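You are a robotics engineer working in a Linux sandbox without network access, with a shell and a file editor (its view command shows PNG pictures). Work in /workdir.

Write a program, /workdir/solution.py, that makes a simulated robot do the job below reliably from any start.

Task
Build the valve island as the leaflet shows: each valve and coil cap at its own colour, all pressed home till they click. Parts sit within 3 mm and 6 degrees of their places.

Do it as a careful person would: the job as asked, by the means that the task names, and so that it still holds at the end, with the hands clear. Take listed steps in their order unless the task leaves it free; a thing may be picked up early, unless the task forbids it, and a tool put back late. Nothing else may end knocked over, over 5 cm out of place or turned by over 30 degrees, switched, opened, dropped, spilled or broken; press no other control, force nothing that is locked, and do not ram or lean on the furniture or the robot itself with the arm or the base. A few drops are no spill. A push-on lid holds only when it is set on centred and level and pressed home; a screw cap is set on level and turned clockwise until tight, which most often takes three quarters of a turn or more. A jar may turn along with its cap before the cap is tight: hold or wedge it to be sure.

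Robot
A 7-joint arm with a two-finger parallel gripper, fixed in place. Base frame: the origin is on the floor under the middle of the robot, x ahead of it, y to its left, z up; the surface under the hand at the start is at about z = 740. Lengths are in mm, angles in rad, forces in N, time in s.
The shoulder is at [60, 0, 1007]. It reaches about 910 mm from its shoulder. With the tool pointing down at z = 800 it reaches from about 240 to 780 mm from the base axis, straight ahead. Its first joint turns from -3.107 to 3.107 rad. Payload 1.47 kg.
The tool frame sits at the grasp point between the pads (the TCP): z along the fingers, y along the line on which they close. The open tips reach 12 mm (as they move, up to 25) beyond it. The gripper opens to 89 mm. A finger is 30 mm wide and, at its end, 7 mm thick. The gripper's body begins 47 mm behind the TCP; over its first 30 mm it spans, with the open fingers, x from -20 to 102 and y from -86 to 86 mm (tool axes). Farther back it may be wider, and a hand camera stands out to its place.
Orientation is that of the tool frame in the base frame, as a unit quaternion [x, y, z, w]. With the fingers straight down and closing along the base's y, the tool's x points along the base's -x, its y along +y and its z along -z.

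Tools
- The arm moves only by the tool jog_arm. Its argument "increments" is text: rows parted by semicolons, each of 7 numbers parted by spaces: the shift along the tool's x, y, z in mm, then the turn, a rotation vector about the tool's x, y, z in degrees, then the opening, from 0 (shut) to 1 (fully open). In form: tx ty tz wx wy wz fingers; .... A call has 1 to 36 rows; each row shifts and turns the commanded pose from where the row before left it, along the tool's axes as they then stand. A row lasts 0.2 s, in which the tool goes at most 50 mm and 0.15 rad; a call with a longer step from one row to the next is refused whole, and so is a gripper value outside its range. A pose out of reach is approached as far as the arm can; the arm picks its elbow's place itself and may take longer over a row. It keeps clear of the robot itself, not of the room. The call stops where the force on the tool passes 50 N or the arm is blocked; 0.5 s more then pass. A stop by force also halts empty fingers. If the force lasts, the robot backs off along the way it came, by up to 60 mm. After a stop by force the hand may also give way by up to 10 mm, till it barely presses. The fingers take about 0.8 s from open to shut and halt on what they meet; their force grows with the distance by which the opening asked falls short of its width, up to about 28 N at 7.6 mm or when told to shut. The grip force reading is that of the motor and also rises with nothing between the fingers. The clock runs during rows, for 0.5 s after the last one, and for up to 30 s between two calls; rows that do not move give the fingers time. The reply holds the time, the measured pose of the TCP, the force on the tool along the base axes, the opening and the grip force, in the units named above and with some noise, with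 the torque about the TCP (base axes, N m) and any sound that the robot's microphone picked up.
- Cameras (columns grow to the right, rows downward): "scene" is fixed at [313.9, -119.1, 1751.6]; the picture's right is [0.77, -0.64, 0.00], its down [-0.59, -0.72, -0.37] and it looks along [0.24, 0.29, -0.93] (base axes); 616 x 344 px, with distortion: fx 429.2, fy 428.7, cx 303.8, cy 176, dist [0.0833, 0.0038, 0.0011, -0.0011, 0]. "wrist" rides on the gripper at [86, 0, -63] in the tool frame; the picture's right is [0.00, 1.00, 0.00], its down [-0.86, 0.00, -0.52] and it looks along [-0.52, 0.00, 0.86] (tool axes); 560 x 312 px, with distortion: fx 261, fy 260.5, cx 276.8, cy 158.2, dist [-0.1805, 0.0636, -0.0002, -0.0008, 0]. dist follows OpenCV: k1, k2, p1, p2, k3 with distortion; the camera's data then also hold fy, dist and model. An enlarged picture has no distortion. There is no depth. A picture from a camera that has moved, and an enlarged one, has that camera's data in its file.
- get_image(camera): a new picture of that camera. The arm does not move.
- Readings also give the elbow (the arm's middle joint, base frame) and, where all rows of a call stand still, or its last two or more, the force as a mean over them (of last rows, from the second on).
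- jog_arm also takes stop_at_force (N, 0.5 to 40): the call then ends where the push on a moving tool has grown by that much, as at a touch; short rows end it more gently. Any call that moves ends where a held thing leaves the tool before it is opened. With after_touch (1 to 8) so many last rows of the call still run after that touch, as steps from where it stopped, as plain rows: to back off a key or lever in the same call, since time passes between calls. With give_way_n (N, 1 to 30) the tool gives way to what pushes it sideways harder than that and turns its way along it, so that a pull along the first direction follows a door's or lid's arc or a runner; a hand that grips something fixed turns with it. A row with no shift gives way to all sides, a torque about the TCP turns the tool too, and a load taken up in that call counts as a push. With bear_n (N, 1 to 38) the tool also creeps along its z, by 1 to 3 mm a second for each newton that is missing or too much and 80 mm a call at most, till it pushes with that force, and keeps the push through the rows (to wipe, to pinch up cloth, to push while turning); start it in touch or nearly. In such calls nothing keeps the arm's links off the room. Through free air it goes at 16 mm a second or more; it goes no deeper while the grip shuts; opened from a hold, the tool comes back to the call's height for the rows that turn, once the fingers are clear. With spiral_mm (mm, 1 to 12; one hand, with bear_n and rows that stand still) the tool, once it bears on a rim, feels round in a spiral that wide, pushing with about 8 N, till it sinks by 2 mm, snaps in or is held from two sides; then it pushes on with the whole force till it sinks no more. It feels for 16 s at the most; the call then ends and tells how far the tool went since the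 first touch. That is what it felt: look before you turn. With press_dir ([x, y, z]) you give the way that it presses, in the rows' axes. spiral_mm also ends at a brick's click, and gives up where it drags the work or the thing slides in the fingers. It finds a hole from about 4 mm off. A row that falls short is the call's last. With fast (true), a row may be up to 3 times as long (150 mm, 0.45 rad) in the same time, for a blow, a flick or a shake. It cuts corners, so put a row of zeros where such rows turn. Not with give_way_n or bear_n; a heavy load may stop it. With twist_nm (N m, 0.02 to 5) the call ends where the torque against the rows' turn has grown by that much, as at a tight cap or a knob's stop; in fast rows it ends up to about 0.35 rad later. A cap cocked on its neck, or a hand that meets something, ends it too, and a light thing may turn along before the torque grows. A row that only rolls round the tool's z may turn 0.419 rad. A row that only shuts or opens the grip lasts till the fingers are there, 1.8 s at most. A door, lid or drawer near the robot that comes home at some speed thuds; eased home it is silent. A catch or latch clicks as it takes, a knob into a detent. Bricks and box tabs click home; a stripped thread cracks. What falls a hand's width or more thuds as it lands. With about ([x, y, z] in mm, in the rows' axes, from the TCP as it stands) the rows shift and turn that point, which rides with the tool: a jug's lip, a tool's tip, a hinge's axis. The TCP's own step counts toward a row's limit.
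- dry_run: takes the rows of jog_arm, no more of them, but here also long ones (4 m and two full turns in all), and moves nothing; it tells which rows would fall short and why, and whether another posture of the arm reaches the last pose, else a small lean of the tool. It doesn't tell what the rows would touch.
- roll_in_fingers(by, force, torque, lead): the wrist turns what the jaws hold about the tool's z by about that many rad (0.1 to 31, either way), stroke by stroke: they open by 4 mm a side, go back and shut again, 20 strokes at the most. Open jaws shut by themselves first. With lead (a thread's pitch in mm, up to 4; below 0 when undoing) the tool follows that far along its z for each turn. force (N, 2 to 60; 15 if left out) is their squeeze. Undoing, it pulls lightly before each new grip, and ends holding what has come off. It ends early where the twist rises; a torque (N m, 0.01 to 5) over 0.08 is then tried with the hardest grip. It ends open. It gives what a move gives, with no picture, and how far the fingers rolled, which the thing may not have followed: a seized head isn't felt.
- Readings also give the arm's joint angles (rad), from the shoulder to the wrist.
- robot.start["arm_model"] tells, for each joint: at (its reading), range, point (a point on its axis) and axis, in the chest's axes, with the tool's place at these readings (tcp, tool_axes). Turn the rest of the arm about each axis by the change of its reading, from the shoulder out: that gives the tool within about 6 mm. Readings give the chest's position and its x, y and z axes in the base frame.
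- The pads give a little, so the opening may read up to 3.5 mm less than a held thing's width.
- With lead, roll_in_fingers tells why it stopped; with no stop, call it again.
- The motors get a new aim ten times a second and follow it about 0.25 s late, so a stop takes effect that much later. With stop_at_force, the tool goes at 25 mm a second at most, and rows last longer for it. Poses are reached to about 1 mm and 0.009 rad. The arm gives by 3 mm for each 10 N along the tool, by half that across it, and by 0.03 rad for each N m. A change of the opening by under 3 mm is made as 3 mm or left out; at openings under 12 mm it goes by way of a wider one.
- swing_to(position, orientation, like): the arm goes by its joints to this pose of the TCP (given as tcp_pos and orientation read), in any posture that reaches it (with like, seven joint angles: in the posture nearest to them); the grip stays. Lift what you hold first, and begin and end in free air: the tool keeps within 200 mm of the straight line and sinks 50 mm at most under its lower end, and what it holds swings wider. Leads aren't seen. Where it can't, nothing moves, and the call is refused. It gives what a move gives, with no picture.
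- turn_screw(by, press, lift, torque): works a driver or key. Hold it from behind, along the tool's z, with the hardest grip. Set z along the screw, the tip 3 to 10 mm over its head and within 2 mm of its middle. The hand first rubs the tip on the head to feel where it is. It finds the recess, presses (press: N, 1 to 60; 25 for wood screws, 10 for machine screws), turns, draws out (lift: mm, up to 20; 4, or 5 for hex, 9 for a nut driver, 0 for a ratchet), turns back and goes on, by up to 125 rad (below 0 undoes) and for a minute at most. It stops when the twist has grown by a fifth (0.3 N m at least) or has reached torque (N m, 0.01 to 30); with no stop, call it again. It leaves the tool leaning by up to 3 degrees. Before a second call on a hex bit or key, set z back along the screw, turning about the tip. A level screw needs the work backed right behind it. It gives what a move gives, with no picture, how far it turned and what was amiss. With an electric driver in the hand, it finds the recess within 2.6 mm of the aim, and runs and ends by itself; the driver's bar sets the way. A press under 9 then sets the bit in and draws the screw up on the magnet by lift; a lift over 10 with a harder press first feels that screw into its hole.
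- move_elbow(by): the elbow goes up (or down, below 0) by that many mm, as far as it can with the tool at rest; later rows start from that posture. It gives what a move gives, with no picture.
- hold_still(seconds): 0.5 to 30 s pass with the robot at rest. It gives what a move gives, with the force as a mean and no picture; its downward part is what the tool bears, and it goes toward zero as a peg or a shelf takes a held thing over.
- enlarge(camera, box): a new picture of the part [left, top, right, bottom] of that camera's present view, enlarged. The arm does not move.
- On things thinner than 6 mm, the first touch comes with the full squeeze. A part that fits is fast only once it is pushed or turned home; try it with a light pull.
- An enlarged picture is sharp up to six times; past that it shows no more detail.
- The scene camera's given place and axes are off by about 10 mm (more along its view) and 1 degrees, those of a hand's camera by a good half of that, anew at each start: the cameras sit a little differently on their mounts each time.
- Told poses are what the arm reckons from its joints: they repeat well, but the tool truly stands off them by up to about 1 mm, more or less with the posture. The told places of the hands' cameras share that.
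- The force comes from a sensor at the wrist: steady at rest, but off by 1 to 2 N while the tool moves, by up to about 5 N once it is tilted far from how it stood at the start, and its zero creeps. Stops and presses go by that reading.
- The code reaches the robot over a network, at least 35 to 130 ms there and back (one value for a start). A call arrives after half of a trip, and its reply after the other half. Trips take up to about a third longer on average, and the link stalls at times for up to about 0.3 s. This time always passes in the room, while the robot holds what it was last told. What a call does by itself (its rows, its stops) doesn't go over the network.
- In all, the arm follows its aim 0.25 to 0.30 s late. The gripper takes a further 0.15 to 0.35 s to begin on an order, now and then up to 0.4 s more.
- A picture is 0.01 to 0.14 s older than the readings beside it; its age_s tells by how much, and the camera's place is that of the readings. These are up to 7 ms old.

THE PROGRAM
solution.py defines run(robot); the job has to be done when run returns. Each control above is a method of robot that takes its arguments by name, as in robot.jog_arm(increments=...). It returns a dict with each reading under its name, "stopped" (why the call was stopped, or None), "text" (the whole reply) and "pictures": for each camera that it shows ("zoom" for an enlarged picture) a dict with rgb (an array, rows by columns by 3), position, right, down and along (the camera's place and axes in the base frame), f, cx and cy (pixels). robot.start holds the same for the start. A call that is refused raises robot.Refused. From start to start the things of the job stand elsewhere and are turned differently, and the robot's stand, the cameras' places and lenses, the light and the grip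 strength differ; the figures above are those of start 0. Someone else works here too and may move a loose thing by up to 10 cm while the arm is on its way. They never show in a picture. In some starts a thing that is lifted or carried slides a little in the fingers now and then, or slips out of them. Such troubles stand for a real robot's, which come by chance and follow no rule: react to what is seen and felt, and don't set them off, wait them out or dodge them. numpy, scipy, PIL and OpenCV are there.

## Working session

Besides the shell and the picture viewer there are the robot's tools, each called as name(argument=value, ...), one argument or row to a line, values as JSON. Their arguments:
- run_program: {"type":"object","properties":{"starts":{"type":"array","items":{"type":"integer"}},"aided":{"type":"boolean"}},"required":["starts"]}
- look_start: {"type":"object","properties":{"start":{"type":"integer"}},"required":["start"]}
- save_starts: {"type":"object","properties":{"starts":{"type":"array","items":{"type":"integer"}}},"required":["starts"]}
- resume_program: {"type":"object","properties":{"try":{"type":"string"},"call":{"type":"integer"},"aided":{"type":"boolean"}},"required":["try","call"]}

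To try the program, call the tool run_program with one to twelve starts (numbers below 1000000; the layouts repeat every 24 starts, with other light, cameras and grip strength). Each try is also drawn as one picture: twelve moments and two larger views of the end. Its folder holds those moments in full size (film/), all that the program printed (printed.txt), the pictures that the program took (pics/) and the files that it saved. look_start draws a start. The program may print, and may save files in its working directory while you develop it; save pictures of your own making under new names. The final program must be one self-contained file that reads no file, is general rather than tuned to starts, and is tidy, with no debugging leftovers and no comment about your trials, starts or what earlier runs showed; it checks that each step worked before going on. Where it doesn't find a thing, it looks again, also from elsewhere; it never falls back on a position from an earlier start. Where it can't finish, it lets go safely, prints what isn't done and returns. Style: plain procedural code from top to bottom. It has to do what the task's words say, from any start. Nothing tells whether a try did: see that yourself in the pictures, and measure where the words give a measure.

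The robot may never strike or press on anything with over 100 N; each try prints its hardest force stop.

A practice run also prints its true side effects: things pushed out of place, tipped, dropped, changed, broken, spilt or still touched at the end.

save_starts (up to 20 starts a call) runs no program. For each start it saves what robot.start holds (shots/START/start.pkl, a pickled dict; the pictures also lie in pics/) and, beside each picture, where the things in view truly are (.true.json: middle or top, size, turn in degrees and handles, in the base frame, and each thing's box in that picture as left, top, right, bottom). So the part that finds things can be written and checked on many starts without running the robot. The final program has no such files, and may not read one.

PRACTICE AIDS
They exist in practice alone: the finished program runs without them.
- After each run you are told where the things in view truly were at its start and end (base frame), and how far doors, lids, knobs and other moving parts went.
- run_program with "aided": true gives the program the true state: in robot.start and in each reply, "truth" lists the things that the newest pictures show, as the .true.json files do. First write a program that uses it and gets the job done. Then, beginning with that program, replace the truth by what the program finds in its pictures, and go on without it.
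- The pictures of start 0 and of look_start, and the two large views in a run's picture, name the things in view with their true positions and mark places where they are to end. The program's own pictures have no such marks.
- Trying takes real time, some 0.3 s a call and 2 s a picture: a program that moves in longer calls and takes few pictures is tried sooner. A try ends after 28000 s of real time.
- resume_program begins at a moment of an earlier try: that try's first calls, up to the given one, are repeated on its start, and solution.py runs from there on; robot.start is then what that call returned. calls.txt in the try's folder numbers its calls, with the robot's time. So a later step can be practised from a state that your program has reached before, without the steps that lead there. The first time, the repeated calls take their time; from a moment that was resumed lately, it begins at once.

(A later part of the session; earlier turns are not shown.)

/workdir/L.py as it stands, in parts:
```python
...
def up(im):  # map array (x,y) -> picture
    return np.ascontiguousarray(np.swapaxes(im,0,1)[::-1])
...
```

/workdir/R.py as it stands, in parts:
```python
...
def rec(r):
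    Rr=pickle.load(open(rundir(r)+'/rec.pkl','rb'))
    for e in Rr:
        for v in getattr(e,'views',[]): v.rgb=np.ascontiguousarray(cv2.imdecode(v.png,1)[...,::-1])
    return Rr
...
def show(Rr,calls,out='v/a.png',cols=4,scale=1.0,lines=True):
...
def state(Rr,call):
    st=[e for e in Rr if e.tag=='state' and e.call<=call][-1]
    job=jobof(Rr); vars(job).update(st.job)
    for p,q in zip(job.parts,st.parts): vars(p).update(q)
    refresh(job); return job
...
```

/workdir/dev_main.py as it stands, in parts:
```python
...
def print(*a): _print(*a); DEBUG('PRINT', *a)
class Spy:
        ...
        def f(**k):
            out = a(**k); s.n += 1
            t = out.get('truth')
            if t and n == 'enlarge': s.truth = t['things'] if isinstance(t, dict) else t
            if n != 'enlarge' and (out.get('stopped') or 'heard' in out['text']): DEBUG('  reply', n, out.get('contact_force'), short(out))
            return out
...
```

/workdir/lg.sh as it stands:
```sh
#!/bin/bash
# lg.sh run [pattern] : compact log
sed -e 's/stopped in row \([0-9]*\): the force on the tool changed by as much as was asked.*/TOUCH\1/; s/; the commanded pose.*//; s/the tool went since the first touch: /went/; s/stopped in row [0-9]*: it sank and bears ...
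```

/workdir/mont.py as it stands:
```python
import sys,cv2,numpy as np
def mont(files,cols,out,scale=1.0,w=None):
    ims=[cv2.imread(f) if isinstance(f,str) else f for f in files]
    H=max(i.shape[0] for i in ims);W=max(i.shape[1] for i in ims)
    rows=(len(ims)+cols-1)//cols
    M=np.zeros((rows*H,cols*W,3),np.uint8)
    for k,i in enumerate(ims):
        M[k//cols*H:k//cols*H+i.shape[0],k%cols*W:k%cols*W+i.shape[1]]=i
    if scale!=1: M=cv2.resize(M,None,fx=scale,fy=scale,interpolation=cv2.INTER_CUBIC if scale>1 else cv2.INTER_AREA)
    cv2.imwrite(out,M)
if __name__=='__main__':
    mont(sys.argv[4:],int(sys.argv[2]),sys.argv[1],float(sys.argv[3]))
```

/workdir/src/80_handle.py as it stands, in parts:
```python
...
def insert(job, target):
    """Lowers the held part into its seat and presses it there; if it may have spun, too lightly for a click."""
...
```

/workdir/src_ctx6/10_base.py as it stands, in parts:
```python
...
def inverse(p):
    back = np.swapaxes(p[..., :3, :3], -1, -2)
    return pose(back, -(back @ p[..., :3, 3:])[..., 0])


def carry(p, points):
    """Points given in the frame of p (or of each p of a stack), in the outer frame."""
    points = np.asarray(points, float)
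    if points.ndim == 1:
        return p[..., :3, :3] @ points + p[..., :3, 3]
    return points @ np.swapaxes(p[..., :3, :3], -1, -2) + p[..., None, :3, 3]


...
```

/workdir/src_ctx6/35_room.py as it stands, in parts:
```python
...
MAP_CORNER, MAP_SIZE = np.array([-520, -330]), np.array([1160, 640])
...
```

run_program(
  starts=[50,62,63,64,65,66,67,68],
  aided=true,
)

```text
start 50: the program ran to its end; ended at 1533 s after 1014 calls; force stops 0; side effects: none; picture: runs/033_start50/film.png
truly, at the start (base frame, mm): solenoid coil middle [599.0, 24.0, 762.0], turned -85.0 degrees; solenoid coil middle [632.0, -52.0, 762.0], turned -178.0 degrees; solenoid coil middle [677.0, 253.0, 753.0], turned 120.0 degrees; solenoid coil middle [749.0, -28.0, 752.0], turned -36.0 degrees; green valve middle [346.0, 440.0, 760.0], turned -157.0 degrees; green coil cap middle [532.0, 168.0, 751.0], turned 103.0 degrees; blue valve middle [400.0, 334.0, 761.0], turned -110.0 degrees; blue coil cap middle [549.0, 36.0, 756.0], turned -118.0 degrees; red valve middle [521.0, 532.0, 762.0], turned 48.0 degrees; red coil cap middle [564.0, -105.0, 756.0], turned -137.0 degrees; yellow valve middle [549.0, 454.0, 761.0], turned 150.0 degrees; yellow coil cap middle [421.0, 85.0, 747.0], turned 176.0 degrees; bronze silencer middle [687.0, -17.0, 756.0], turned -127.0 degrees; bronze silencer middle [613.0, 95.0, 747.0], turned 95.0 degrees; inlet elbow middle [595.0, 550.0, 751.0], turned 101.0 degrees; valve board middle [476.0, 457.0, 750.0], turned -67.0 degrees
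truly, at the end (base frame, mm): solenoid coil middle [586.0, 253.0, 813.0], turned -92.0 degrees; solenoid coil middle [587.0, 165.0, 813.0], turned -91.0 degrees; solenoid coil middle [587.0, 208.0, 813.0], turned -90.0 degrees; solenoid coil middle [587.0, 298.0, 813.0], turned -89.0 degrees; green valve middle [577.0, 297.0, 799.0], turned -90.0 degrees; green coil cap middle [587.0, 297.0, 834.0], turned -160.0 degrees; blue valve middle [577.0, 253.0, 799.0], turned -90.0 degrees; blue coil cap middle [587.0, 253.0, 834.0], turned -53.0 degrees; red valve middle [577.0, 209.0, 799.0], turned -90.0 degrees; red coil cap middle [587.0, 209.0, 834.0], turned 180.0 degrees; yellow valve middle [577.0, 165.0, 799.0], turned -90.0 degrees; yellow coil cap middle [587.0, 165.0, 834.0], turned 156.0 degrees; bronze silencer middle [594.0, 123.0, 780.0], turned 150.0 degrees; bronze silencer middle [560.0, 123.0, 780.0], turned 149.0 degrees; inlet elbow middle [571.0, 343.0, 781.0], turned -87.0 degrees; valve island leaflet middle [856.0, 367.0, 873.0], turned -85.0 degrees
green valve: the hand met something, or lost what it held
yellow valve: a swing was stopped: the held thing left the tool; the commanded pose is now the measured one
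yellow valve: the hand met something, or lost what it held
silencer: the hand met something, or lost what it held
The valve island is built.

start 62: the program ran to its end; ended at 1489 s after 954 calls; force stops 0; side effects: none; picture: runs/033_start62/film.png
truly, at the start (base frame, mm): solenoid coil middle [532.0, -521.0, 762.0], turned -135.0 degrees; solenoid coil middle [354.0, -581.0, 753.0], turned -58.0 degrees; solenoid coil middle [539.0, -675.0, 753.0], turned 156.0 degrees; solenoid coil middle [453.0, -642.0, 757.0], turned -68.0 degrees; green valve middle [681.0, 3.0, 787.0], turned -139.0 degrees; green coil cap middle [417.0, -428.0, 756.0], turned -13.0 degrees; blue valve middle [627.0, -44.0, 787.0], turned -139.0 degrees; blue coil cap middle [392.0, -487.0, 756.0], turned 133.0 degrees; red valve middle [762.0, -146.0, 788.0], turned -36.0 degrees; red coil cap middle [348.0, -491.0, 756.0], turned -139.0 degrees; yellow valve middle [699.0, -176.0, 761.0], turned -144.0 degrees; yellow coil cap middle [387.0, -392.0, 756.0], turned -135.0 degrees; bronze silencer middle [555.0, -214.0, 747.0], turned -50.0 degrees; bronze silencer middle [487.0, -238.0, 747.0], turned -2.0 degrees; inlet elbow middle [590.0, -162.0, 749.0], turned 169.0 degrees; valve board middle [705.0, -80.0, 750.0], turned -139.0 degrees
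truly, at the end (base frame, mm): solenoid coil middle [563.0, -339.0, 813.0], turned -135.0 degrees; solenoid coil middle [625.0, -276.0, 813.0], turned -135.0 degrees; solenoid coil middle [531.0, -369.0, 813.0], turned -135.0 degrees; solenoid coil middle [594.0, -307.0, 813.0], turned -135.0 degrees; green valve middle [618.0, -269.0, 799.0], turned -135.0 degrees; green coil cap middle [625.0, -276.0, 834.0], turned -2.0 degrees; blue valve middle [586.0, -300.0, 799.0], turned -135.0 degrees; blue coil cap middle [593.0, -307.0, 834.0], turned 167.0 degrees; red valve middle [556.0, -331.0, 799.0], turned -135.0 degrees; red coil cap middle [563.0, -338.0, 834.0], turned -104.0 degrees; yellow valve middle [524.0, -362.0, 799.0], turned -135.0 degrees; yellow coil cap middle [531.0, -369.0, 834.0], turned -137.0 degrees; bronze silencer middle [507.0, -404.0, 780.0], turned -75.0 degrees; bronze silencer middle [483.0, -380.0, 780.0], turned 104.0 degrees; inlet elbow middle [647.0, -232.0, 781.0], turned -137.0 degrees; valve island leaflet middle [776.0, -498.0, 873.0], turned -132.0 degrees
elbow: the pose is out of reach
The valve island is built.

start 63: the program ran to its end; ended at 1059 s after 698 calls; force stops 0; side effects: none; picture: runs/033_start63/film.png
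truly, at the start (base frame, mm): solenoid coil middle [633.0, 11.0, 756.0], turned 153.0 degrees; solenoid coil middle [626.0, -171.0, 762.0], turned 95.0 degrees; solenoid coil middle [679.0, -119.0, 762.0], turned -90.0 degrees; solenoid coil middle [739.0, -180.0, 753.0], turned 25.0 degrees; green valve middle [376.0, 351.0, 759.0], turned -164.0 degrees; green coil cap middle [457.0, 42.0, 747.0], turned 65.0 degrees; blue valve middle [430.0, 210.0, 752.0], turned -108.0 degrees; blue coil cap middle [546.0, -168.0, 756.0], turned -17.0 degrees; red valve middle [581.0, 378.0, 761.0], turned -47.0 degrees; red coil cap middle [584.0, -225.0, 756.0], turned 7.0 degrees; yellow valve middle [548.0, 283.0, 761.0], turned -74.0 degrees; yellow coil cap middle [390.0, -57.0, 747.0], turned -43.0 degrees; bronze silencer middle [447.0, -275.0, 747.0], turned 64.0 degrees; bronze silencer middle [624.0, -227.0, 756.0], turned 49.0 degrees; inlet elbow middle [670.0, 40.0, 758.0], turned 147.0 degrees; stop tube middle [512.0, -350.0, 759.0], turned -90.0 degrees
truly, at the end (base frame, mm): solenoid coil middle [587.0, 59.0, 813.0], turned -90.0 degrees; solenoid coil middle [587.0, 15.0, 813.0], turned -90.0 degrees; solenoid coil middle [587.0, 104.0, 813.0], turned -90.0 degrees; solenoid coil middle [587.0, 147.0, 813.0], turned -90.0 degrees; green valve middle [577.0, 147.0, 799.0], turned -90.0 degrees; green coil cap middle [587.0, 147.0, 834.0], turned 98.0 degrees; blue valve middle [577.0, 103.0, 799.0], turned -90.0 degrees; blue coil cap middle [587.0, 103.0, 834.0], turned -81.0 degrees; red valve middle [577.0, 59.0, 799.0], turned -90.0 degrees; red coil cap middle [587.0, 59.0, 834.0], turned 13.0 degrees; yellow valve middle [577.0, 15.0, 799.0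], turned -90.0 degrees; yellow coil cap middle [587.0, 15.0, 834.0], turned -45.0 degrees; bronze silencer middle [560.0, -27.0, 780.0], turned 150.0 degrees; bronze silencer middle [594.0, -27.0, 780.0], turned -150.0 degrees; inlet elbow middle [572.0, 193.0, 781.0], turned -90.0 degrees; coil board middle [587.0, -155.0, 750.0], turned -90.0 degrees
The valve island is built.

start 64: the program ran to its end; ended at 1426 s after 902 calls; force stops 0; side effects: none; picture: runs/033_start64/film.png
truly, at the start (base frame, mm): solenoid coil middle [563.0, 40.0, 762.0], turned -94.0 degrees; solenoid coil middle [591.0, -13.0, 762.0], turned -173.0 degrees; solenoid coil middle [634.0, 125.0, 762.0], turned -107.0 degrees; solenoid coil middle [688.0, -33.0, 752.0], turned 119.0 degrees; green valve middle [493.0, 592.0, 763.0], turned 95.0 degrees; green coil cap middle [528.0, 122.0, 756.0], turned 155.0 degrees; blue valve middle [471.0, 499.0, 762.0], turned -175.0 degrees; blue coil cap middle [513.0, 44.0, 756.0], turned -81.0 degrees; red valve middle [646.0, 617.0, 761.0], turned 89.0 degrees; red coil cap middle [520.0, -5.0, 756.0], turned -81.0 degrees; yellow valve middle [664.0, 429.0, 760.0], turned -161.0 degrees; yellow coil cap middle [524.0, 199.0, 750.0], turned 13.0 degrees; bronze silencer middle [774.0, 46.0, 747.0], turned -140.0 degrees; bronze silencer middle [484.0, 240.0, 747.0], turned 123.0 degrees; inlet elbow middle [629.0, 180.0, 750.0], turned -40.0 degrees; valve board middle [590.0, 526.0, 750.0], turned -85.0 degrees
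truly, at the end (base frame, mm): solenoid coil middle [587.0, 215.0, 813.0], turned -90.0 degrees; solenoid coil middle [586.0, 259.0, 813.0], turned -90.0 degrees; solenoid coil middle [586.0, 347.0, 813.0], turned -90.0 degrees; solenoid coil middle [587.0, 304.0, 813.0], turned -90.0 degrees; green valve middle [577.0, 347.0, 799.0], turned -90.0 degrees; green coil cap middle [587.0, 347.0, 834.0], turned -120.0 degrees; blue valve middle [577.0, 303.0, 799.0], turned -90.0 degrees; blue coil cap middle [587.0, 303.0, 834.0], turned -106.0 degrees; red valve middle [577.0, 259.0, 799.0], turned -90.0 degrees; red coil cap middle [587.0, 259.0, 834.0], turned -22.0 degrees; yellow valve middle [577.0, 215.0, 799.0], turned -90.0 degrees; yellow coil cap middle [587.0, 215.0, 834.0], turned -133.0 degrees; bronze silencer middle [594.0, 173.0, 780.0], turned -150.0 degrees; bronze silencer middle [560.0, 173.0, 780.0], turned 150.0 degrees; inlet elbow middle [571.0, 393.0, 781.0], turned -92.0 degrees; valve island leaflet middle [854.0, 321.0, 873.0], turned -87.0 degrees
The valve island is built.

start 65: the program ran to its end; ended at 1451 s after 922 calls; force stops 0; side effects: none; picture: runs/033_start65/film.png
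truly, at the start (base frame, mm): solenoid coil middle [691.0, 124.0, 753.0], turned -5.0 degrees; solenoid coil middle [599.0, -67.0, 762.0], turned -127.0 degrees; solenoid coil middle [643.0, -8.0, 762.0], turned 42.0 degrees; solenoid coil middle [742.0, -78.0, 753.0], turned 179.0 degrees; green valve middle [481.0, 662.0, 753.0], turned 98.0 degrees; green coil cap middle [511.0, 54.0, 756.0], turned -93.0 degrees; blue valve middle [456.0, 487.0, 760.0], turned -97.0 degrees; blue coil cap middle [508.0, 4.0, 756.0], turned -93.0 degrees; red valve middle [609.0, 619.0, 761.0], turned 94.0 degrees; red coil cap middle [475.0, -58.0, 756.0], turned 1.0 degrees; yellow valve middle [535.0, 475.0, 759.0], turned -97.0 degrees; yellow coil cap middle [602.0, 111.0, 747.0], turned -92.0 degrees; bronze silencer middle [729.0, 204.0, 747.0], turned 56.0 degrees; bronze silencer middle [724.0, 247.0, 747.0], turned 25.0 degrees; inlet elbow middle [466.0, 322.0, 758.0], turned -80.0 degrees; stop tube middle [512.0, -150.0, 759.0], turned -90.0 degrees
truly, at the end (base frame, mm): solenoid coil middle [587.0, 259.0, 813.0], turned -90.0 degrees; solenoid coil middle [586.0, 303.0, 813.0], turned -91.0 degrees; solenoid coil middle [587.0, 215.0, 813.0], turned -90.0 degrees; solenoid coil middle [586.0, 347.0, 813.0], turned -92.0 degrees; green valve middle [577.0, 347.0, 799.0], turned -90.0 degrees; green coil cap middle [587.0, 347.0, 834.0], turned -48.0 degrees; blue valve middle [577.0, 303.0, 799.0], turned -90.0 degrees; blue coil cap middle [587.0, 303.0, 834.0], turned 13.0 degrees; red valve middle [577.0, 259.0, 799.0], turned -90.0 degrees; red coil cap middle [587.0, 259.0, 834.0], turned -109.0 degrees; yellow valve middle [577.0, 215.0, 799.0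], turned -90.0 degrees; yellow coil cap middle [587.0, 215.0, 834.0], turned -61.0 degrees; bronze silencer middle [560.0, 173.0, 780.0], turned -90.0 degrees; bronze silencer middle [594.0, 173.0, 780.0], turned 150.0 degrees; inlet elbow middle [571.0, 393.0, 781.0], turned -89.0 degrees; coil board middle [540.0, 3.0, 750.0], turned -93.0 degrees
silencer: a swing was stopped: the held thing left the tool; the commanded pose is now the measured one
The valve island is built.

start 66: the program ran to its end; ended at 1127 s after 748 calls; force stops 0; side effects: none; picture: runs/033_start66/film.png
truly, at the start (base frame, mm): solenoid coil middle [614.0, 48.0, 762.0], turned -61.0 degrees; solenoid coil middle [506.0, -110.0, 753.0], turned -158.0 degrees; solenoid coil middle [771.0, -34.0, 753.0], turned -133.0 degrees; solenoid coil middle [769.0, -116.0, 753.0], turned -85.0 degrees; green valve middle [379.0, 567.0, 761.0], turned 175.0 degrees; green coil cap middle [460.0, 126.0, 747.0], turned 126.0 degrees; blue valve middle [503.0, 347.0, 752.0], turned -37.0 degrees; blue coil cap middle [555.0, -5.0, 756.0], turned -90.0 degrees; red valve middle [503.0, 532.0, 787.0], turned -99.0 degrees; red coil cap middle [555.0, -55.0, 756.0], turned -90.0 degrees; yellow valve middle [467.0, 489.0, 761.0], turned -147.0 degrees; yellow coil cap middle [531.0, 131.0, 751.0], turned -27.0 degrees; bronze silencer middle [433.0, 253.0, 747.0], turned -146.0 degrees; bronze silencer middle [434.0, 44.0, 747.0], turned -141.0 degrees; inlet elbow middle [572.0, 547.0, 758.0], turned 112.0 degrees; valve board middle [485.0, 498.0, 750.0], turned -99.0 degrees
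truly, at the end (base frame, mm): solenoid coil middle [587.0, 165.0, 813.0], turned -90.0 degrees; solenoid coil middle [587.0, 253.0, 813.0], turned -90.0 degrees; solenoid coil middle [587.0, 209.0, 813.0], turned -90.0 degrees; solenoid coil middle [587.0, 297.0, 813.0], turned -92.0 degrees; green valve middle [577.0, 297.0, 799.0], turned -90.0 degrees; green coil cap middle [587.0, 297.0, 834.0], turned 63.0 degrees; blue valve middle [577.0, 253.0, 799.0], turned -90.0 degrees; blue coil cap middle [587.0, 253.0, 834.0], turned -64.0 degrees; red valve middle [577.0, 209.0, 799.0], turned -90.0 degrees; red coil cap middle [587.0, 209.0, 834.0], turned -56.0 degrees; yellow valve middle [577.0, 165.0, 799.0], turned -90.0 degrees; yellow coil cap middle [587.0, 165.0, 834.0], turned 8.0 degrees; bronze silencer middle [594.0, 123.0, 780.0], turned -150.0 degrees; bronze silencer middle [560.0, 123.0, 780.0], turned 154.0 degrees; coil board middle [587.0, -5.0, 750.0], turned -90.0 degrees; valve island leaflet middle [862.0, 352.0, 873.0], turned -91.0 degrees
green valve: the part has shifted in the fingers
The valve island is built.

start 67: the program ran to its end; ended at 1296 s after 891 calls; force stops 0; side effects: none; picture: runs/033_start67/film.png
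truly, at the start (base frame, mm): solenoid coil middle [529.0, -414.0, 762.0], turned -135.0 degrees; solenoid coil middle [478.0, -465.0, 762.0], turned -135.0 degrees; solenoid coil middle [627.0, -471.0, 753.0], turned -137.0 degrees; solenoid coil middle [488.0, -525.0, 762.0], turned 104.0 degrees; green valve middle [685.0, 32.0, 755.0], turned 150.0 degrees; green coil cap middle [484.0, -332.0, 756.0], turned 90.0 degrees; blue valve middle [710.0, -48.0, 787.0], turned -120.0 degrees; blue coil cap middle [460.0, -396.0, 756.0], turned -135.0 degrees; red valve middle [858.0, 49.0, 752.0], turned 114.0 degrees; red coil cap middle [400.0, -424.0, 756.0], turned 67.0 degrees; yellow valve middle [783.0, -55.0, 762.0], turned 137.0 degrees; yellow coil cap middle [560.0, -148.0, 747.0], turned -106.0 degrees; bronze silencer middle [353.0, -329.0, 747.0], turned -70.0 degrees; bronze silencer middle [648.0, -362.0, 747.0], turned 152.0 degrees; inlet elbow middle [673.0, -92.0, 749.0], turned -16.0 degrees; clear barrel middle [225.0, -569.0, 784.0], turned -135.0 degrees
truly, at the end (base frame, mm): solenoid coil middle [634.0, -267.0, 813.0], turned -135.0 degrees; solenoid coil middle [602.0, -298.0, 813.0], turned -135.0 degrees; solenoid coil middle [696.0, -205.0, 813.0], turned -135.0 degrees; solenoid coil middle [664.0, -236.0, 813.0], turned -135.0 degrees; green valve middle [688.0, -198.0, 799.0], turned -135.0 degrees; green coil cap middle [696.0, -205.0, 834.0], turned 146.0 degrees; blue valve middle [658.0, -229.0, 799.0], turned -135.0 degrees; blue coil cap middle [665.0, -236.0, 834.0], turned 178.0 degrees; red valve middle [626.0, -260.0, 799.0], turned -135.0 degrees; red coil cap middle [633.0, -267.0, 834.0], turned 98.0 degrees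; yellow valve middle [595.0, -291.0, 799.0], turned -135.0 degrees; yellow coil cap middle [602.0, -299.0, 834.0], turned -174.0 degrees; bronze silencer middle [578.0, -333.0, 780.0], turned 165.0 degrees; bronze silencer middle [554.0, -309.0, 780.0], turned 104.0 degrees; inlet elbow middle [717.0, -162.0, 781.0], turned -135.0 degrees; coil board middle [482.0, -419.0, 750.0], turned -135.0 degrees
red valve: the part is not where it was
The valve island is built.

start 68: the program ran to its end; ended at 1888 s after 1561 calls; force stops 0; side effects: none; picture: runs/033_start68/film.png
truly, at the start (base frame, mm): solenoid coil middle [618.0, 18.0, 762.0], turned 56.0 degrees; solenoid coil middle [616.0, -163.0, 753.0], turned -160.0 degrees; solenoid coil middle [668.0, -34.0, 762.0], turned -154.0 degrees; solenoid coil middle [756.0, -52.0, 753.0], turned -5.0 degrees; green valve middle [498.0, 524.0, 761.0], turned 124.0 degrees; green coil cap middle [552.0, 13.0, 756.0], turned -79.0 degrees; blue valve middle [446.0, 399.0, 763.0], turned -171.0 degrees; blue coil cap middle [580.0, -67.0, 756.0], turned -70.0 degrees; red valve middle [623.0, 451.0, 761.0], turned -29.0 degrees; red coil cap middle [567.0, -147.0, 747.0], turned -68.0 degrees; yellow valve middle [650.0, 307.0, 752.0], turned -180.0 degrees; yellow coil cap middle [406.0, 32.0, 747.0], turned 8.0 degrees; bronze silencer middle [658.0, 188.0, 747.0], turned 85.0 degrees; bronze silencer middle [458.0, 42.0, 747.0], turned -82.0 degrees; inlet elbow middle [673.0, 415.0, 758.0], turned 90.0 degrees; valve board middle [561.0, 443.0, 750.0], turned -81.0 degrees
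truly, at the end (base frame, mm): solenoid coil middle [587.0, 159.0, 813.0], turned -90.0 degrees; solenoid coil middle [587.0, 247.0, 813.0], turned -90.0 degrees; solenoid coil middle [587.0, 203.0, 813.0], turned -90.0 degrees; solenoid coil middle [866.0, -15.0, 754.0], turned -170.0 degrees; green valve middle [577.0, 247.0, 799.0], turned -90.0 degrees; green coil cap middle [587.0, 247.0, 834.0], turned 12.0 degrees; blue valve middle [577.0, 203.0, 799.0], turned -90.0 degrees; blue coil cap middle [587.0, 203.0, 834.0], turned -9.0 degrees; red valve middle [577.0, 159.0, 799.0], turned -90.0 degrees; red coil cap middle [587.0, 159.0, 834.0], turned -129.0 degrees; yellow valve middle [577.0, 115.0, 800.0], turned -90.0 degrees; yellow coil cap middle [406.0, 32.0, 747.0], turned 8.0 degrees; bronze silencer middle [560.0, 73.0, 780.0], turned 151.0 degrees; bronze silencer middle [594.0, 73.0, 780.0], turned -150.0 degrees; inlet elbow middle [572.0, 293.0, 781.0], turned -90.0 degrees; coil board middle [587.0, -55.0, 750.0], turned -90.0 degrees
coil: the hand met something, or lost what it held
coil: it is nowhere to be seen
coil: it is nowhere to be seen
coil: it is nowhere to be seen
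coil: it is nowhere to be seen
coil: it is nowhere to be seen
elbow: the pose is out of reach
elbow: the pose is out of reach
elbow: the pose is out of reach
elbow: the hand met something, or lost what it held
elbow: it is nowhere to be seen
coil: it is nowhere to be seen
coil: it is nowhere to be seen
coil: it is nowhere to be seen
coil: it is nowhere to be seen
coil: it is nowhere to be seen
elbow: the pose is out of reach
elbow: the pose is out of reach
Not done: coil, yellow cap
```

```bash
cd /workdir; python3 sm.py 033
```

```text
== 033_start50
 survey64 |70 greval 36/45 LOST <<79 the hand met something>> |86 greval 41/30 ! 14N |124 bluval 24/45 FAR ! 21N |163 redval 57/30 41N ! TOP29N |227 yelval 1/0* |250 yelval 30/60 thud <<261 the held thing left th>> survey310 |316 yelval 1/0* |339 yelval 30/60* LOST <<348 the hand met something>> |356 yelval 60/30* |382 yelval 0/0 ! 17N |424 coi 0/0* |448 coi 60/30 12N |483 coi 1/0 felt 13N |525 coi 0/0 felt 13N |562 coi 0/0 felt 14N |599 grecap 14/15 ! 17N |635 blucap 2/0 22N ! TOP31N |692 redcap 2/0 ! 20N |729 yelcap 1/0 ! 22N |767 sil 49/45 ! 20N |802 sil 4/4* |825 sil 49/45 LOST <<835 the hand met something>> |843 sil 55/45 FAR felt 28N turn19.7 ! TOP25N |923 elb 56/0* |948 elb 45/45 ! 32N <<1012 The valve island is bu>>
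== 033_start62
 survey66 |74 greval 1/0 ! 16N |111 bluval 2/0 FAR FAR felt ! 21N |157 redval 15/15 ! 17N |194 yelval 1/0* |218 yelval 30/60 FAR ! 27N |257 coi 1/0 felt 13N |295 coi 18/45 felt 14N |327 coi 4/0 felt felt 14N |371 coi 1/0 felt 14N |411 coi 30/30 12N |444 grecap 1/0 ! 10N |480 blucap 0/0 ! 13N |515 redcap 3/0 ! 21N |552 yelcap 1/0 ! 23N |589 sil 4/4* FAR |612 sil 50/45 ! 14N |646 sil 4/4* |668 sil 49/45 39N ! TOP28N |734 elb 6/6* |756 elb 5/7* FAR |780 elb 6/6* |802 elb 5/5* |825 elb 16/69* <<835 the pose is out of rea>> |848 elb 16/69* |871 elb 27/60 6N ! TOP23N <<953 The valve island is bu>>
== 033_start63
 survey64 |70 greval 38/45 FAR ! 19N |106 bluval 30/60 ! 16N |142 redval 30/60 FAR ! 22N |182 yelval 53/30 ! 16N |220 coi 1/0 14N |255 coi 14/15 felt 13N |290 coi 10/0 13N |323 coi 1/0 13N |359 grecap 0/0 ! 24N |395 blucap 2/0 ! 17N |430 redcap 1/0 ! 12N |463 yelcap 1/0 ! 12N |497 sil 6/4* |520 sil 49/45 ! 15N |554 sil 10/11* |578 sil 49/45 ! 16N |614 elb 15/45* |641 elb 64/30 ! 22N <<697 The valve island is bu>>
== 033_start64
 survey71 |79 elb 5/19* |102 greval 18/45 ! 15N |141 bluval 45/30 ! 21N |181 redval 60/60* |205 redval 30/60 ! 17N |245 yelval 18/0* |268 yelval 30/60 ! 14N |304 coi 0/0 13N |339 coi 1/0* |362 coi 1/0* |386 coi 59/30 15N |420 coi 1/0 felt 13N |457 coi 0/0 felt 13N |493 grecap 2/0 27N ! TOP27N |553 blucap 2/0 ! 23N |590 redcap 2/0 ! 16N |625 yelcap 7/15 ! 14N |663 sil 17/16* |690 sil 49/45 21N ! TOP28N |748 sil 9/11* |770 sil 34/60 FAR 5N ! TOP19N |818 elb 15/66* |842 elb 59/30 ! 18N <<902 The valve island is bu>>
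== 033_start65
 survey71 |79 greval 57/30 ! 17N |121 bluval 33/45 FAR ! 22N |163 redval 44/45* |189 redval 30/60 ! 21N |226 yelval 60/30 ! 18N |264 coi 14/15 felt 15N |297 coi 30/30 13N |334 coi 0/0 felt 13N |373 coi 0/0 FAR felt 12N |411 grecap 0/0 ! 18N |448 blucap 2/0 FAR ! 24N |487 redcap 2/0 ! 19N |523 yelcap 1/0 ! 16N |557 sil 10/11* |581 sil 49/45 thud <<591 the held thing left th>> survey639 |645 sil 8/11* |669 sil 64/30 22N ! TOP28N |731 sil 4/4* |757 sil 50/45 ! 14N |794 elb 30/30* |817 elb 60/21* |842 elb 28/60 25N ! TOP27N <<922 The valve island is bu>>
== 033_start66
 survey64 |70 greval 31/60 FAR <<84 the part has shifted i>> |99 greval 60/30 ! 18N |140 bluval 0/0* FAR |163 bluval 29/60 ! 14N |198 redval 15/15 ! 13N |240 yelval 60/30 ! 16N |278 coi 29/30 felt 13N |314 coi 0/0 felt 13N |350 coi 15/15 13N |384 coi 0/0 FAR 13N |420 grecap 2/0 ! 16N |456 blucap 0/0 ! 18N |492 redcap 1/0 ! 17N |526 yelcap 1/0 ! 22N |562 sil 49/45 ! 24N |598 sil 64/30 ! 13N |640 elb 23/6* |666 elb 60/24* |690 elb 59/30 ! 22N <<748 The valve island is bu>>
== 033_start67
 survey64 |72 elb 16/21* |95 greval 6/15* |117 greval 30/60 ! 22N |157 bluval 0/0 ! 15N |194 redval 30/30* |224 redval 45/45 <<228 the part is not where >> survey276 |282 redval 45/45 ! 24N |323 yelval 18/15* |345 yelval 30/60 ! 22N |385 coi 14/15 felt 13N |426 coi 0/0 12N |460 coi 1/0 13N |494 coi 0/0 felt 13N |531 grecap 1/0 ! 13N |566 blucap 2/0 ! 21N |603 redcap 1/0 ! 26N |641 yelcap 1/0 ! 11N |677 sil 64/30 ! 12N |716 sil 9/11* |740 sil 49/45 ! 26N |777 elb 16/64* |801 elb 2/0* |824 elb 60/30 ! 30N <<890 The valve island is bu>>
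== 033_start68
 survey64 |71 elb 22/28* |98 greval 54/15 ! 14N |135 bluval 19/45 ! 14N |170 redval 15/15* |192 redval 29/60 ! 24N |234 yelval 0/0* |257 yelval 45/45 ! 12N |292 coi 15/15 13N |324 coi 4/0 LOST <<333 the hand met something>> survey381['elbow'] |387 coi 1/0 13N |419 coi 1/0 felt 13N survey496['elbow'] <<503 it is nowhere to be se>> survey544['elbow'] <<550 it is nowhere to be se>> survey591['coil'] <<591 it is nowhere to be se>> survey632 <<640 it is nowhere to be se>> survey681['coil'] <<681 it is nowhere to be se>> |687 grecap 3/0 ! 22N |725 blucap 2/0 ! 21N |760 redcap 1/0 ! 16N |795 sil 4/4* |819 sil 49/45 ! 18N |854 sil 4/4* |877 sil 49/45 22N ! TOP29N |936 elb 16/68* <<945 the pose is out of rea>> |958 elb 16/69* FAR <<967 the pose is out of rea>> |980 elb 16/68* <<989 the pose is out of rea>> |1001 elb 60/22* FAR |1026 elb 44/45 LOST <<1035 the hand met something>> survey1084['elbow'] <<1084 it is nowhere to be se>> survey1131['coil'] <<1131 it is nowhere to be se>> survey1172 <<1179 it is nowhere to be se>> survey1220 <<1227 it is nowhere to be se>> survey1268['elbow'] <<1274 it is nowhere to be se>> survey1315['coil'] <<1315 it is nowhere to be se>> |1321 elb 16/69* <<1330 the pose is out of rea>> thud survey1381['coil'] |1387 elb 50/45* survey1453['coil'] |1459 elb 16/65* <<1468 the pose is out of rea>> |1481 elb 60/36* |1506 elb 45/45 ! 27N <<1559 coil, yellow cap>>
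```

View /workdir/runs/033_start68/film.png

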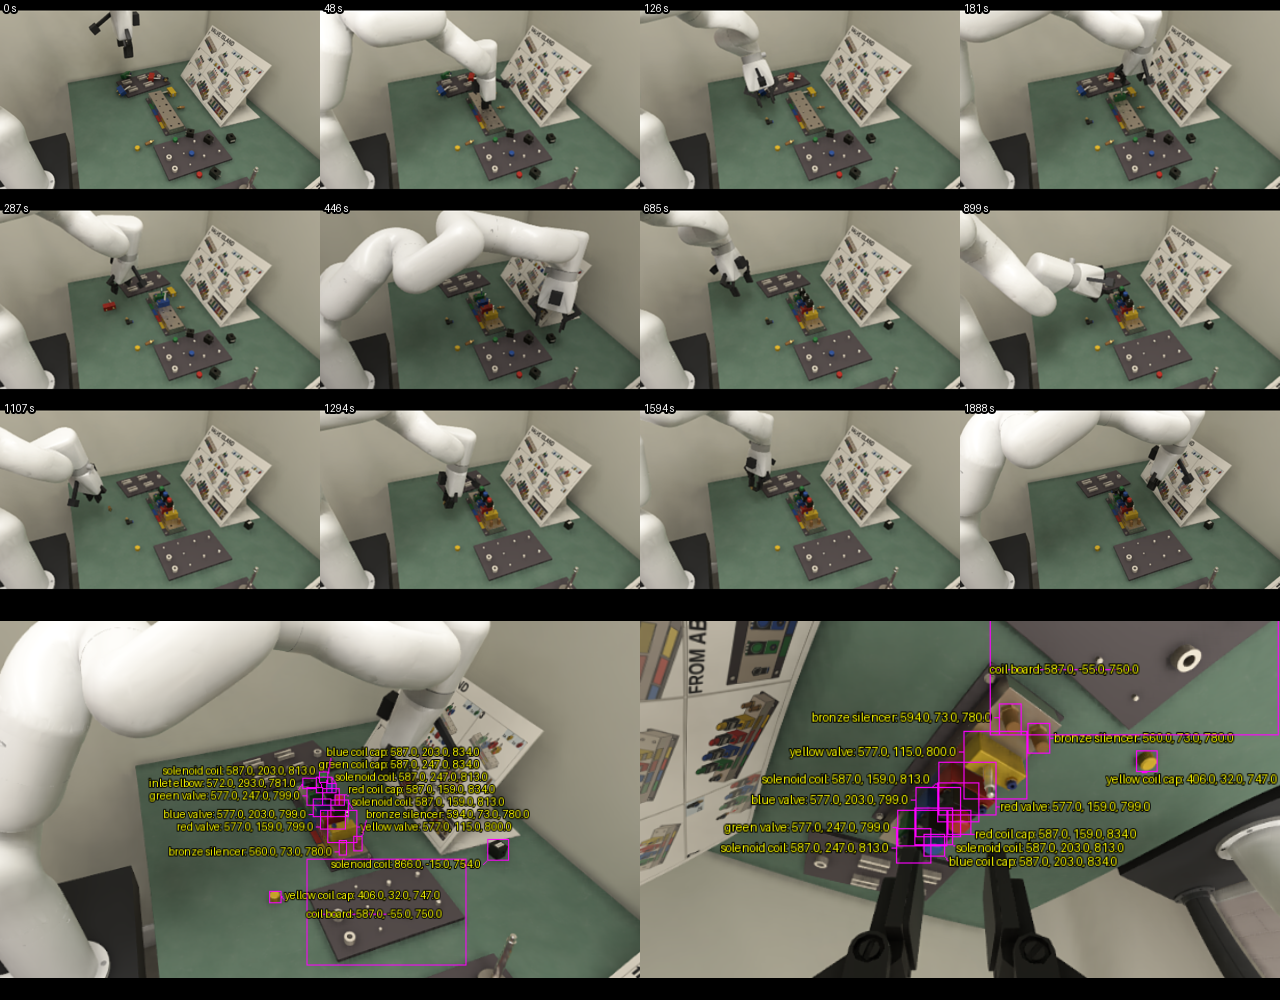

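```bash
cd /workdir && ./lg.sh 033_start68 | awk -F'[][]' '$2>=320 && $2<=690' | grep -v push; sed -n '322,340p' runs/033_start68/calls.txt | cut -c1-220
```

```text
[324] inspect: coil n3 c0.84 e0.57 err[ 0.5 -1. 0.5] tilt 4/0 yaw -6/-5
[324] misfit: 306.9 -60.0 3.8 84.4 False
[324] move: coil cost 1.9 axis [-1. 0. -0.] lean 4/0 w24.0 open 34.0 way 0 at [234. 180. -32.]
[328] glance: coil n1 c0.92 e0.60 err[ 0.2 -0.6 0.7] tilt 4/0 yaw -5/-5 near 0.60 far 0.71 moved [-0.5 0.4 -0.3 0.2 0.2 -0. ]
[332] grip: gap 25.0 for 24.0 slack [-0.1 0. 0. 0. 0.1 0. ] F[-0.5, -0.1, 0.4]
[333] [-0.6, -0.3, 0.5] stopped in row 4: the held thing left the tool
[333] PRINT: coil: the hand met something, or lost what it held
[340] inspect: coil n3 c0.00 e0.15 err[ 89.2 -10.8 -1.1] tilt 86/0 yaw 70/-154
[381] survey: missing ['elbow']
[387] inspect: coil n3 c0.86 e0.64 err[-0.4 -0.3 -0.3] tilt 1/0 yaw -154/-154
[387] misfit: 250.4 -51.8 0.6 -64.2 False
[387] move: coil cost 1.7 axis [1. 0. 0.] lean 1/0 w24.0 open 32.0 way 0 at [215. 91. -24.]
[391] glance: coil n1 c0.81 e0.65 err[-0.3 0.2 -0.1] tilt 0/0 yaw -154/-154 near 0.65 far 0.67 moved [-0.6 -0.4 -0.2 -0.2 0.2 -0. ]
[395] grip: gap 24.0 for 24.0 slack [-0. 0. -0.3 -0. 0. 0. ] F[-0.2, -0.1, 0.6]
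[399] glance: coil n1 c0.93 e0.56 err[-0.4 -0.2 -0.1] tilt 0/0 yaw -90/-90 near 0.56 far 0.60 moved [-0.1 0.3 -0.1 0.1 0. 0.1]
[401] lowered: [ 0. -0.3 -0.5] F[-0.8, -0.6, 2.6] gap 24.0 
[403] pressed: [ 0. -0.1 -0.5] F[-2.8, -1.2, 13.1] gap 24.0 
[408] refused: [ 0.4 0.2 0. 1.7 -0.1 1. 0.3] [-0.8 -0.6 1.3 2.9 -0.4 -0.6 -0.3]
[412] inspect: coil n3 c0.87 e0.66 err[-0.3 -0.6 -0.2] tilt 1/0 yaw -90/-90
[412] misfit: 0.4 -0.6 0.5 0.1 False
[419] inspect: coil n3 c0.91 e0.64 err[ 0.4 -0.3 -0.4] tilt 1/0 yaw 56/56
[419] misfit: 144.6 -51.8 0.7 146.3 False
[419] move: coil cost 1.7 axis [1. 0. 0.] lean 1/0 w24.0 open 32.0 way 0 at [163. 41. -24.]
[423] glance: coil n1 c0.88 e0.66 err[ 0.9 -0.1 -0.2] tilt 0/0 yaw 56/56 near 0.66 far 0.66 moved [-0.3 0.7 -0.1 0.3 0.1 -0. ]
[427] grip: gap 24.0 for 24.0 slack [ 0.3 0. -0.1 -0. 0.2 -0. ] F[-0.6, -0.5, 0.6]
[433] glance: coil n1 c0.92 e0.60 err[-0.7 -0.5 0.1] tilt 0/1 yaw -90/-90 near 0.60 far 0.60 moved [ 0.1 0.3 0.1 0.2 -0. -0. ]
[435] lowered: [-0.2 -0.5 25. ] F[-1.2, -0.1, 0.6] gap 24.0 TOUCH9
[437] [-1.1, -0.4, 1.4] went[-1.2, 0.2, -26.1] ; SANK
[437] felt: [-0.5 -1.6 -1.1] F[-1.1, -0.4, 1.4] gap 24.0 went[-1.2, 0.2, -26.1] ; SANK
[438] lowered: [-0.1 0.3 -1.1] F[-1.0, -0.1, 2.6] gap 24.0 
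[440] pressed: [-0.2 0.4 -1.1] F[-3.1, -0.3, 13.4] gap 24.0 
[449] inspect: coil n3 c0.87 e0.68 err[ 0.2 -0.3 -0.1] tilt 1/0 yaw -90/-90
[449] misfit: 0.3 -0.5 0.9 -0.4 False
[455] inspect: coil n3 c0.49 e0.24 err[-173.8 -19.9 -53.1] tilt 101/0 yaw 75/-90
[496] survey: missing ['elbow']
[503] inspect: coil n3 c0.51 e0.26 err[-173.6 20.9 -55.1] tilt 160/0 yaw 180/-90
[503] PRINT: coil: it is nowhere to be seen
[544] survey: missing ['elbow']
[550] inspect: coil n3 c0.55 e0.21 err[-173.1 -19.3 -59.5] tilt 94/0 yaw -140/-90
[550] PRINT: coil: it is nowhere to be seen
[591] survey: missing ['coil']
[591] PRINT: coil: it is nowhere to be seen
[632] survey: missing []
[640] inspect: coil n3 c0.68 e0.29 err[1. 2.5 6.6] tilt 76/90 yaw 12/-170
[640] PRINT: coil: it is nowhere to be seen
[681] survey: missing ['coil']
[681] PRINT: coil: it is nowhere to be seen
[687] inspect: green cap n3 c0.99 e0.59 err[ 0.1 -0.8 0.9] tilt 3/0 yaw -4/-79
[687] misfit: 237.1 -77.5 3.3 0 False
[687] move: green cap cost 1.6 axis [1. 0. 0.] lean 3/0 w19.0 open 26.0 way 0 at [169. -25. -23.]
322 494.5 s enlarge
323 497.8 s swing_to
324 497.8 s enlarge
325 499.4 s jog_arm
326 502.3 s swing_to
327 505.8 s jog_arm
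328 505.8 s enlarge
329 506.7 s jog_arm
330 508.4 s jog_arm
331 509.8 s jog_arm
332 511.0 s jog_arm
333 515.2 s jog_arm
334 516.0 s jog_arm
335 518.0 s swing_to
336 518.0 s enlarge
337 520.9 s swing_to
338 520.9 s enlarge
339 522.4 s swing_to
340 522.5 s enlarge
```

```bash
cd /workdir && ./lg.sh 033_start68 | awk -F'[][]' '$2>=930' | grep -v "push\|misfit"
```

```text
[930] inspect: silencer n3 c0.99 e0.68 err[ 0.2 -0.1 0.7] tilt 1/0 yaw -151/151
[936] inspect: elbow n3 c0.92 e0.57 err[ 2.5 -0.5 -0.5] tilt 95/94 yaw -39/-41
[936] move: elbow cost 11.6 axis [ 0. -0. 1.] lean 16/68 w37.0 open 46.0 way 32 at [ -14. -168. -22.]
[940] glance: elbow n1 c0.92 e0.50 err[ 2.4 -0.5 -0.3] tilt 95/94 yaw -38/-41 near 0.50 far 0.55 moved [-0.2 -0.1 -0.2 -0. -0. 0. ]
[944] grip: gap 36.8 for 37.0 slack [ 0.2 -0. -0.4 0. -0.1 -0. ] F[-0.4, -0.7, 0.7]
[945] PRINT: elbow: the pose is out of reach
[958] inspect: elbow n3 c0.92 e0.57 err[ 0.9 1.1 -0.6] tilt 94/94 yaw 10/5
[958] move: elbow cost 12.2 axis [ 0. -0. 1.] lean 16/69 w37.0 open 46.0 way 14 at [ -5. -177. -23.]
[962] glance: elbow n1 c0.94 e0.59 err[0.6 0.6 0.3] tilt 94/94 yaw 6/5 near 0.47 far 0.59 moved [-1.7 -0.2 -0.5 -0.4 1.3 -0. ] FAR
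[966] grip: gap 36.8 for 37.0 slack [-0.3 0. 0.1 0. -0.2 -0. ] F[-0.6, -0.9, 1.1]
[967] PRINT: elbow: the pose is out of reach
[980] inspect: elbow n3 c0.90 e0.54 err[ 0.9 -0.9 0.1] tilt 95/94 yaw -39/-40
[980] move: elbow cost 16.4 axis [ 0. -0. 1.] lean 16/68 w37.0 open 46.0 way 14 at [ -8. -169. -22.]
[984] glance: elbow n1 c0.93 e0.55 err[ 0.9 -0.7 0. ] tilt 95/94 yaw -39/-40 near 0.55 far 0.56 moved [ 0.1 -0.1 0.1 0. 0. -0. ]
[988] grip: gap 36.8 for 37.0 slack [-0.3 0. 0.1 0. -0.3 0. ] F[-0.3, -0.7, 0.9]
[989] PRINT: elbow: the pose is out of reach
[1001] inspect: elbow n3 c0.92 e0.54 err[ 0.5 1.3 -0.7] tilt 94/94 yaw 48/50
[1001] move: elbow cost 14.3 axis [-0. 0. -1.] lean 60/22 w37.0 open 46.0 way 5 at [ 4. -178. -23.]
[1006] glance: elbow n1 c0.92 e0.58 err[-0.3 1.8 -1.6] tilt 95/94 yaw 44/50 near 0.40 far 0.58 moved [-1.2 0.1 -0.2 -1.1 0.3 -0.2] FAR
[1010] grip: gap 37.1 for 37.0 slack [ 0.3 0. 0.1 -0. -0.3 -0. ] F[-0.4, -0.9, 1.4]
[1016] glance: elbow n1 c0.95 e0.58 err[0.6 0.5 1.6] tilt 90/91 yaw -180/180 near 0.58 far 0.61 moved [-0.1 0.1 -0.1 -0. 0. -0. ]
[1018] set down at: -1.7
[1026] inspect: elbow n3 c0.89 e0.51 err[0.8 0. 2.1] tilt 89/91 yaw -179/-180
[1026] move: elbow cost 3.8 axis [-1. -0. -0.] lean 44/45 w16.1 open 24.0 way 0 at [ -16. -172. -23.]
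[1030] glance: elbow n1 c0.93 e0.56 err[ 0.8 -0.2 2.1] tilt 89/91 yaw -179/-180 near 0.56 far 0.58 moved [-0.1 -0. -0.1 -0.1 -0. -0. ]
[1034] grip: gap 16.0 for 16.1 slack [-0.4 -0. 0.2 0. 0. 0. ] F[-0.4, -0.1, 0.5]
[1035] [-0.4, -0.1, 0.6] stopped in row 3: the held thing left the tool
[1035] PRINT: elbow: the hand met something, or lost what it held
[1043] inspect: elbow n3 c0.00 e0.00 err[ 29.9 -171. 44.8] tilt 99/94 yaw -143/-2
[1084] survey: missing ['elbow']
[1084] PRINT: elbow: it is nowhere to be seen
[1090] inspect: coil n3 c0.55 e0.21 err[-193.1 54.4 -60.6] tilt 89/0 yaw -11/-90
[1131] survey: missing ['coil']
[1131] PRINT: coil: it is nowhere to be seen
[1172] survey: missing []
[1179] inspect: coil n3 c0.51 e0.25 err[-194.2 56. -58.4] tilt 98/0 yaw -150/-90
[1179] PRINT: coil: it is nowhere to be seen
[1220] survey: missing []
[1227] inspect: coil n3 c0.56 e0.22 err[-195.4 56.3 -57. ] tilt 66/0 yaw -122/-90
[1227] PRINT: coil: it is nowhere to be seen
[1268] survey: missing ['elbow']
[1274] inspect: coil n3 c0.60 e0.23 err[-195. 58.6 -55.3] tilt 90/0 yaw 132/-90
[1274] PRINT: coil: it is nowhere to be seen
[1315] survey: missing ['coil']
[1315] PRINT: coil: it is nowhere to be seen
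[1321] inspect: elbow n3 c0.93 e0.55 err[ 1.3 0.4 -0.1] tilt 95/94 yaw -0/-2
[1321] move: elbow cost 16.4 axis [ 0. -0. 1.] lean 16/69 w37.0 open 46.0 way 32 at [-130. -195. -22.]
[1325] glance: elbow n1 c0.94 e0.55 err[ 1.2 0.4 -0.1] tilt 95/94 yaw -1/-2 near 0.55 far 0.57 moved [-0.1 0. -0. -0. 0. -0. ]
[1329] grip: gap 36.8 for 37.0 slack [-0.1 -0. -0.2 0. 0. -0. ] F[-0.4, -0.8, 1.0]
[1330] PRINT: elbow: the pose is out of reach
[1332] reply: swing_to [0.8, -1.0, 0.7] heard: thud ; stopped: the held thing left the tool
[1340] inspect: elbow n3 c0.00 e0.13 err[ 0.7 217.5 10.5] tilt 128/94 yaw 59/-176
[1381] survey: missing ['coil']
[1387] inspect: elbow n3 c0.93 e0.56 err[-0.4 -1.1 -0.4] tilt 95/94 yaw -175/-176
[1387] move: elbow cost 18.2 axis [ 0.1 -1. -0. ] lean 50/45 w28.3 open 42.0 way 19 at [ 150. -231. -22.]
[1392] glance: elbow n1 c0.90 e0.45 err[-0.7 -1. -0.4] tilt 95/94 yaw -175/-176 near 0.45 far 0.53 moved [-0.2 0.2 -0.1 -0. -0. 0. ]
[1396] grip: gap 27.2 for 28.3 slack [ 0.6 0. 0.4 0. -0.2 -0. ] F[-0.4, -0.6, 1.8]
[1401] glance: elbow n1 c0.55 e0.57 err[ 1.6 -0.4 0.6] tilt 0/2 yaw 90/94 near 0.57 far 0.64 moved [-0.2 0.2 -0.1 0. 0. -0. ]
[1403] set down at: 0.1
[1412] inspect: elbow n3 c0.81 e0.28 err[-0.4 -6.6 0.7] tilt 100/94 yaw 160/17
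[1453] survey: missing ['coil']
[1459] inspect: elbow n3 c0.92 e0.56 err[ 0.4 -0.1 -0.4] tilt 95/94 yaw 3/17
[1459] move: elbow cost 21.1 axis [ 0. -0. 1.] lean 16/65 w37.0 open 46.0 way 32 at [ 20. -161. -23.]
[1463] glance: elbow n1 c0.96 e0.60 err[ 0.5 -0.2 -0.3] tilt 95/94 yaw 3/17 near 0.60 far 0.60 moved [ 0. 0. -0.1 -0. -0.1 0. ]
[1467] grip: gap 37.1 for 37.0 slack [ 0.3 -0. -0.5 0. 0.1 -0. ] F[-0.1, -0.7, 0.9]
[1468] PRINT: elbow: the pose is out of reach
[1481] inspect: elbow n3 c0.92 e0.56 err[-0.6 0.4 -0.5] tilt 95/94 yaw 95/95
[1481] move: elbow cost 15.7 axis [-0. 0. -1.] lean 60/36 w13.4 open 22.0 way 20 at [ 6. -175. -22.]
[1486] glance: elbow n1 c0.91 e0.49 err[-0.7 0.3 -0.5] tilt 95/94 yaw 95/95 near 0.49 far 0.56 moved [ 0. 0.1 0. 0. -0. 0. ]
[1490] grip: gap 13.4 for 13.4 slack [ 0.5 0. -0.3 0. 0. -0. ] F[-0.4, -0.7, 1.3]
[1495] glance: elbow n1 c0.84 e0.46 err[ 0.3 -0.5 0.8] tilt 90/90 yaw 90/89 near 0.46 far 0.56 moved [ 0. 0. 0. 0. -0. -0.]
[1497] set down at: -2.4
[1506] inspect: elbow n3 c0.85 e0.44 err[ 0.1 -0.2 1.9] tilt 90/91 yaw 89/89
[1506] move: elbow cost 3.8 axis [-1. -0. -0.] lean 45/45 w16.1 open 24.0 way 0 at [ -0. -154. -23.]
[1512] glance: elbow n1 c0.93 e0.52 err[-0. -0.4 1.8] tilt 90/91 yaw 89/89 near 0.52 far 0.58 moved [-0.2 0.2 -0.1 0.1 0.1 -0. ]
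[1516] grip: gap 16.0 for 16.1 slack [ 0.4 -0. -0.3 0. 0.2 0. ] F[-0.6, -0.7, 0.9]
[1521] glance: elbow n1 c0.63 e0.50 err[-2. 0.3 0.1] tilt 0/1 yaw -90/-89 near 0.50 far 0.54 moved [-0.1 0.1 -0.1 0. 0. -0. ]
[1523] lowered: [-0.6 -0.1 0.6] F[-1.3, -1.1, 3.8] gap 16.0 
[1530] [-2.0, -1.9, 27.6] heard: snap
[1530] pressed: [-0.7 -0.8 -2.3] F[-2.0, -1.9, 27.6] gap 16.0 heard: snap
[1539] inspect: elbow n3 c0.87 e0.54 err[-1.2 -0.4 0.1] tilt 1/0 yaw -92/-90
[1546] inspect: coil n3 c0.88 e0.58 err[-0.3 -0.5 -0.5] tilt 1/0 yaw -91/-90
[1546] refused: [ 0.3 -0.1 -0. 2.9 -0. -0.6 1.2] [-0.8 -0.7 1.1 2.9 -0.5 -0.5 2.2]
[1553] inspect: coil n3 c0.89 e0.59 err[-0.9 -0.2 -0.2] tilt 1/0 yaw -90/-90
[1559] inspect: coil n3 c0.87 e0.60 err[-0.1 0.1 0.5] tilt 2/0 yaw -90/-90
[1559] PRINT: Not done: coil, yellow cap
```

```bash
cd /workdir && cat > t68.py <<'E'
from R import *
import json
np.set_printoptions(suppress=True, linewidth=200)
Rr=rec('033_start68')
job=state(Rr,640)
c=np.array([866,-15,754.]); m=carry(inverse(job.manifold),c); print(m)
h=job.standing
im=cv2.applyColorMap(np.clip((up(h)+32)*1.2,0,255).astype(np.uint8),cv2.COLORMAP_VIRIDIS)
cv2.circle(im,(int(m[0]-MAP_CORNER[0]),int(MAP_SIZE[1]-(m[1]-MAP_CORNER[1]))),14,(0,0,255),2)
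cv2.imwrite('v/m.png',im)
show(Rr,[640],out='v/a.png',cols=3)
E
python3 t68.py; python3 - <<'E'
import cv2,glob,sys
sys.path.insert(0,'/workdir')
from mont import mont
fs=[f for f in sorted(glob.glob('/workdir/runs/033_start68/pics/*_zoom.png')) if 592<=int(f.split('/')[-1].split('_')[0])<=632]
print(len(fs),[f[-12:-9] for f in fs], len(glob.glob('/workdir/runs/033_start68/pics/*_zoom.png')))
E
```

```text
[196.08181039 288.86114377 -18.44136013]
29 ['593', '595', '598', '601', '602', '603', '604', '606', '607', '608', '609', '611', '612', '613', '614', '616', '617', '618', '619', '621', '622', '623', '624', '626', '627', '628', '629', '631', '632'] 713
```

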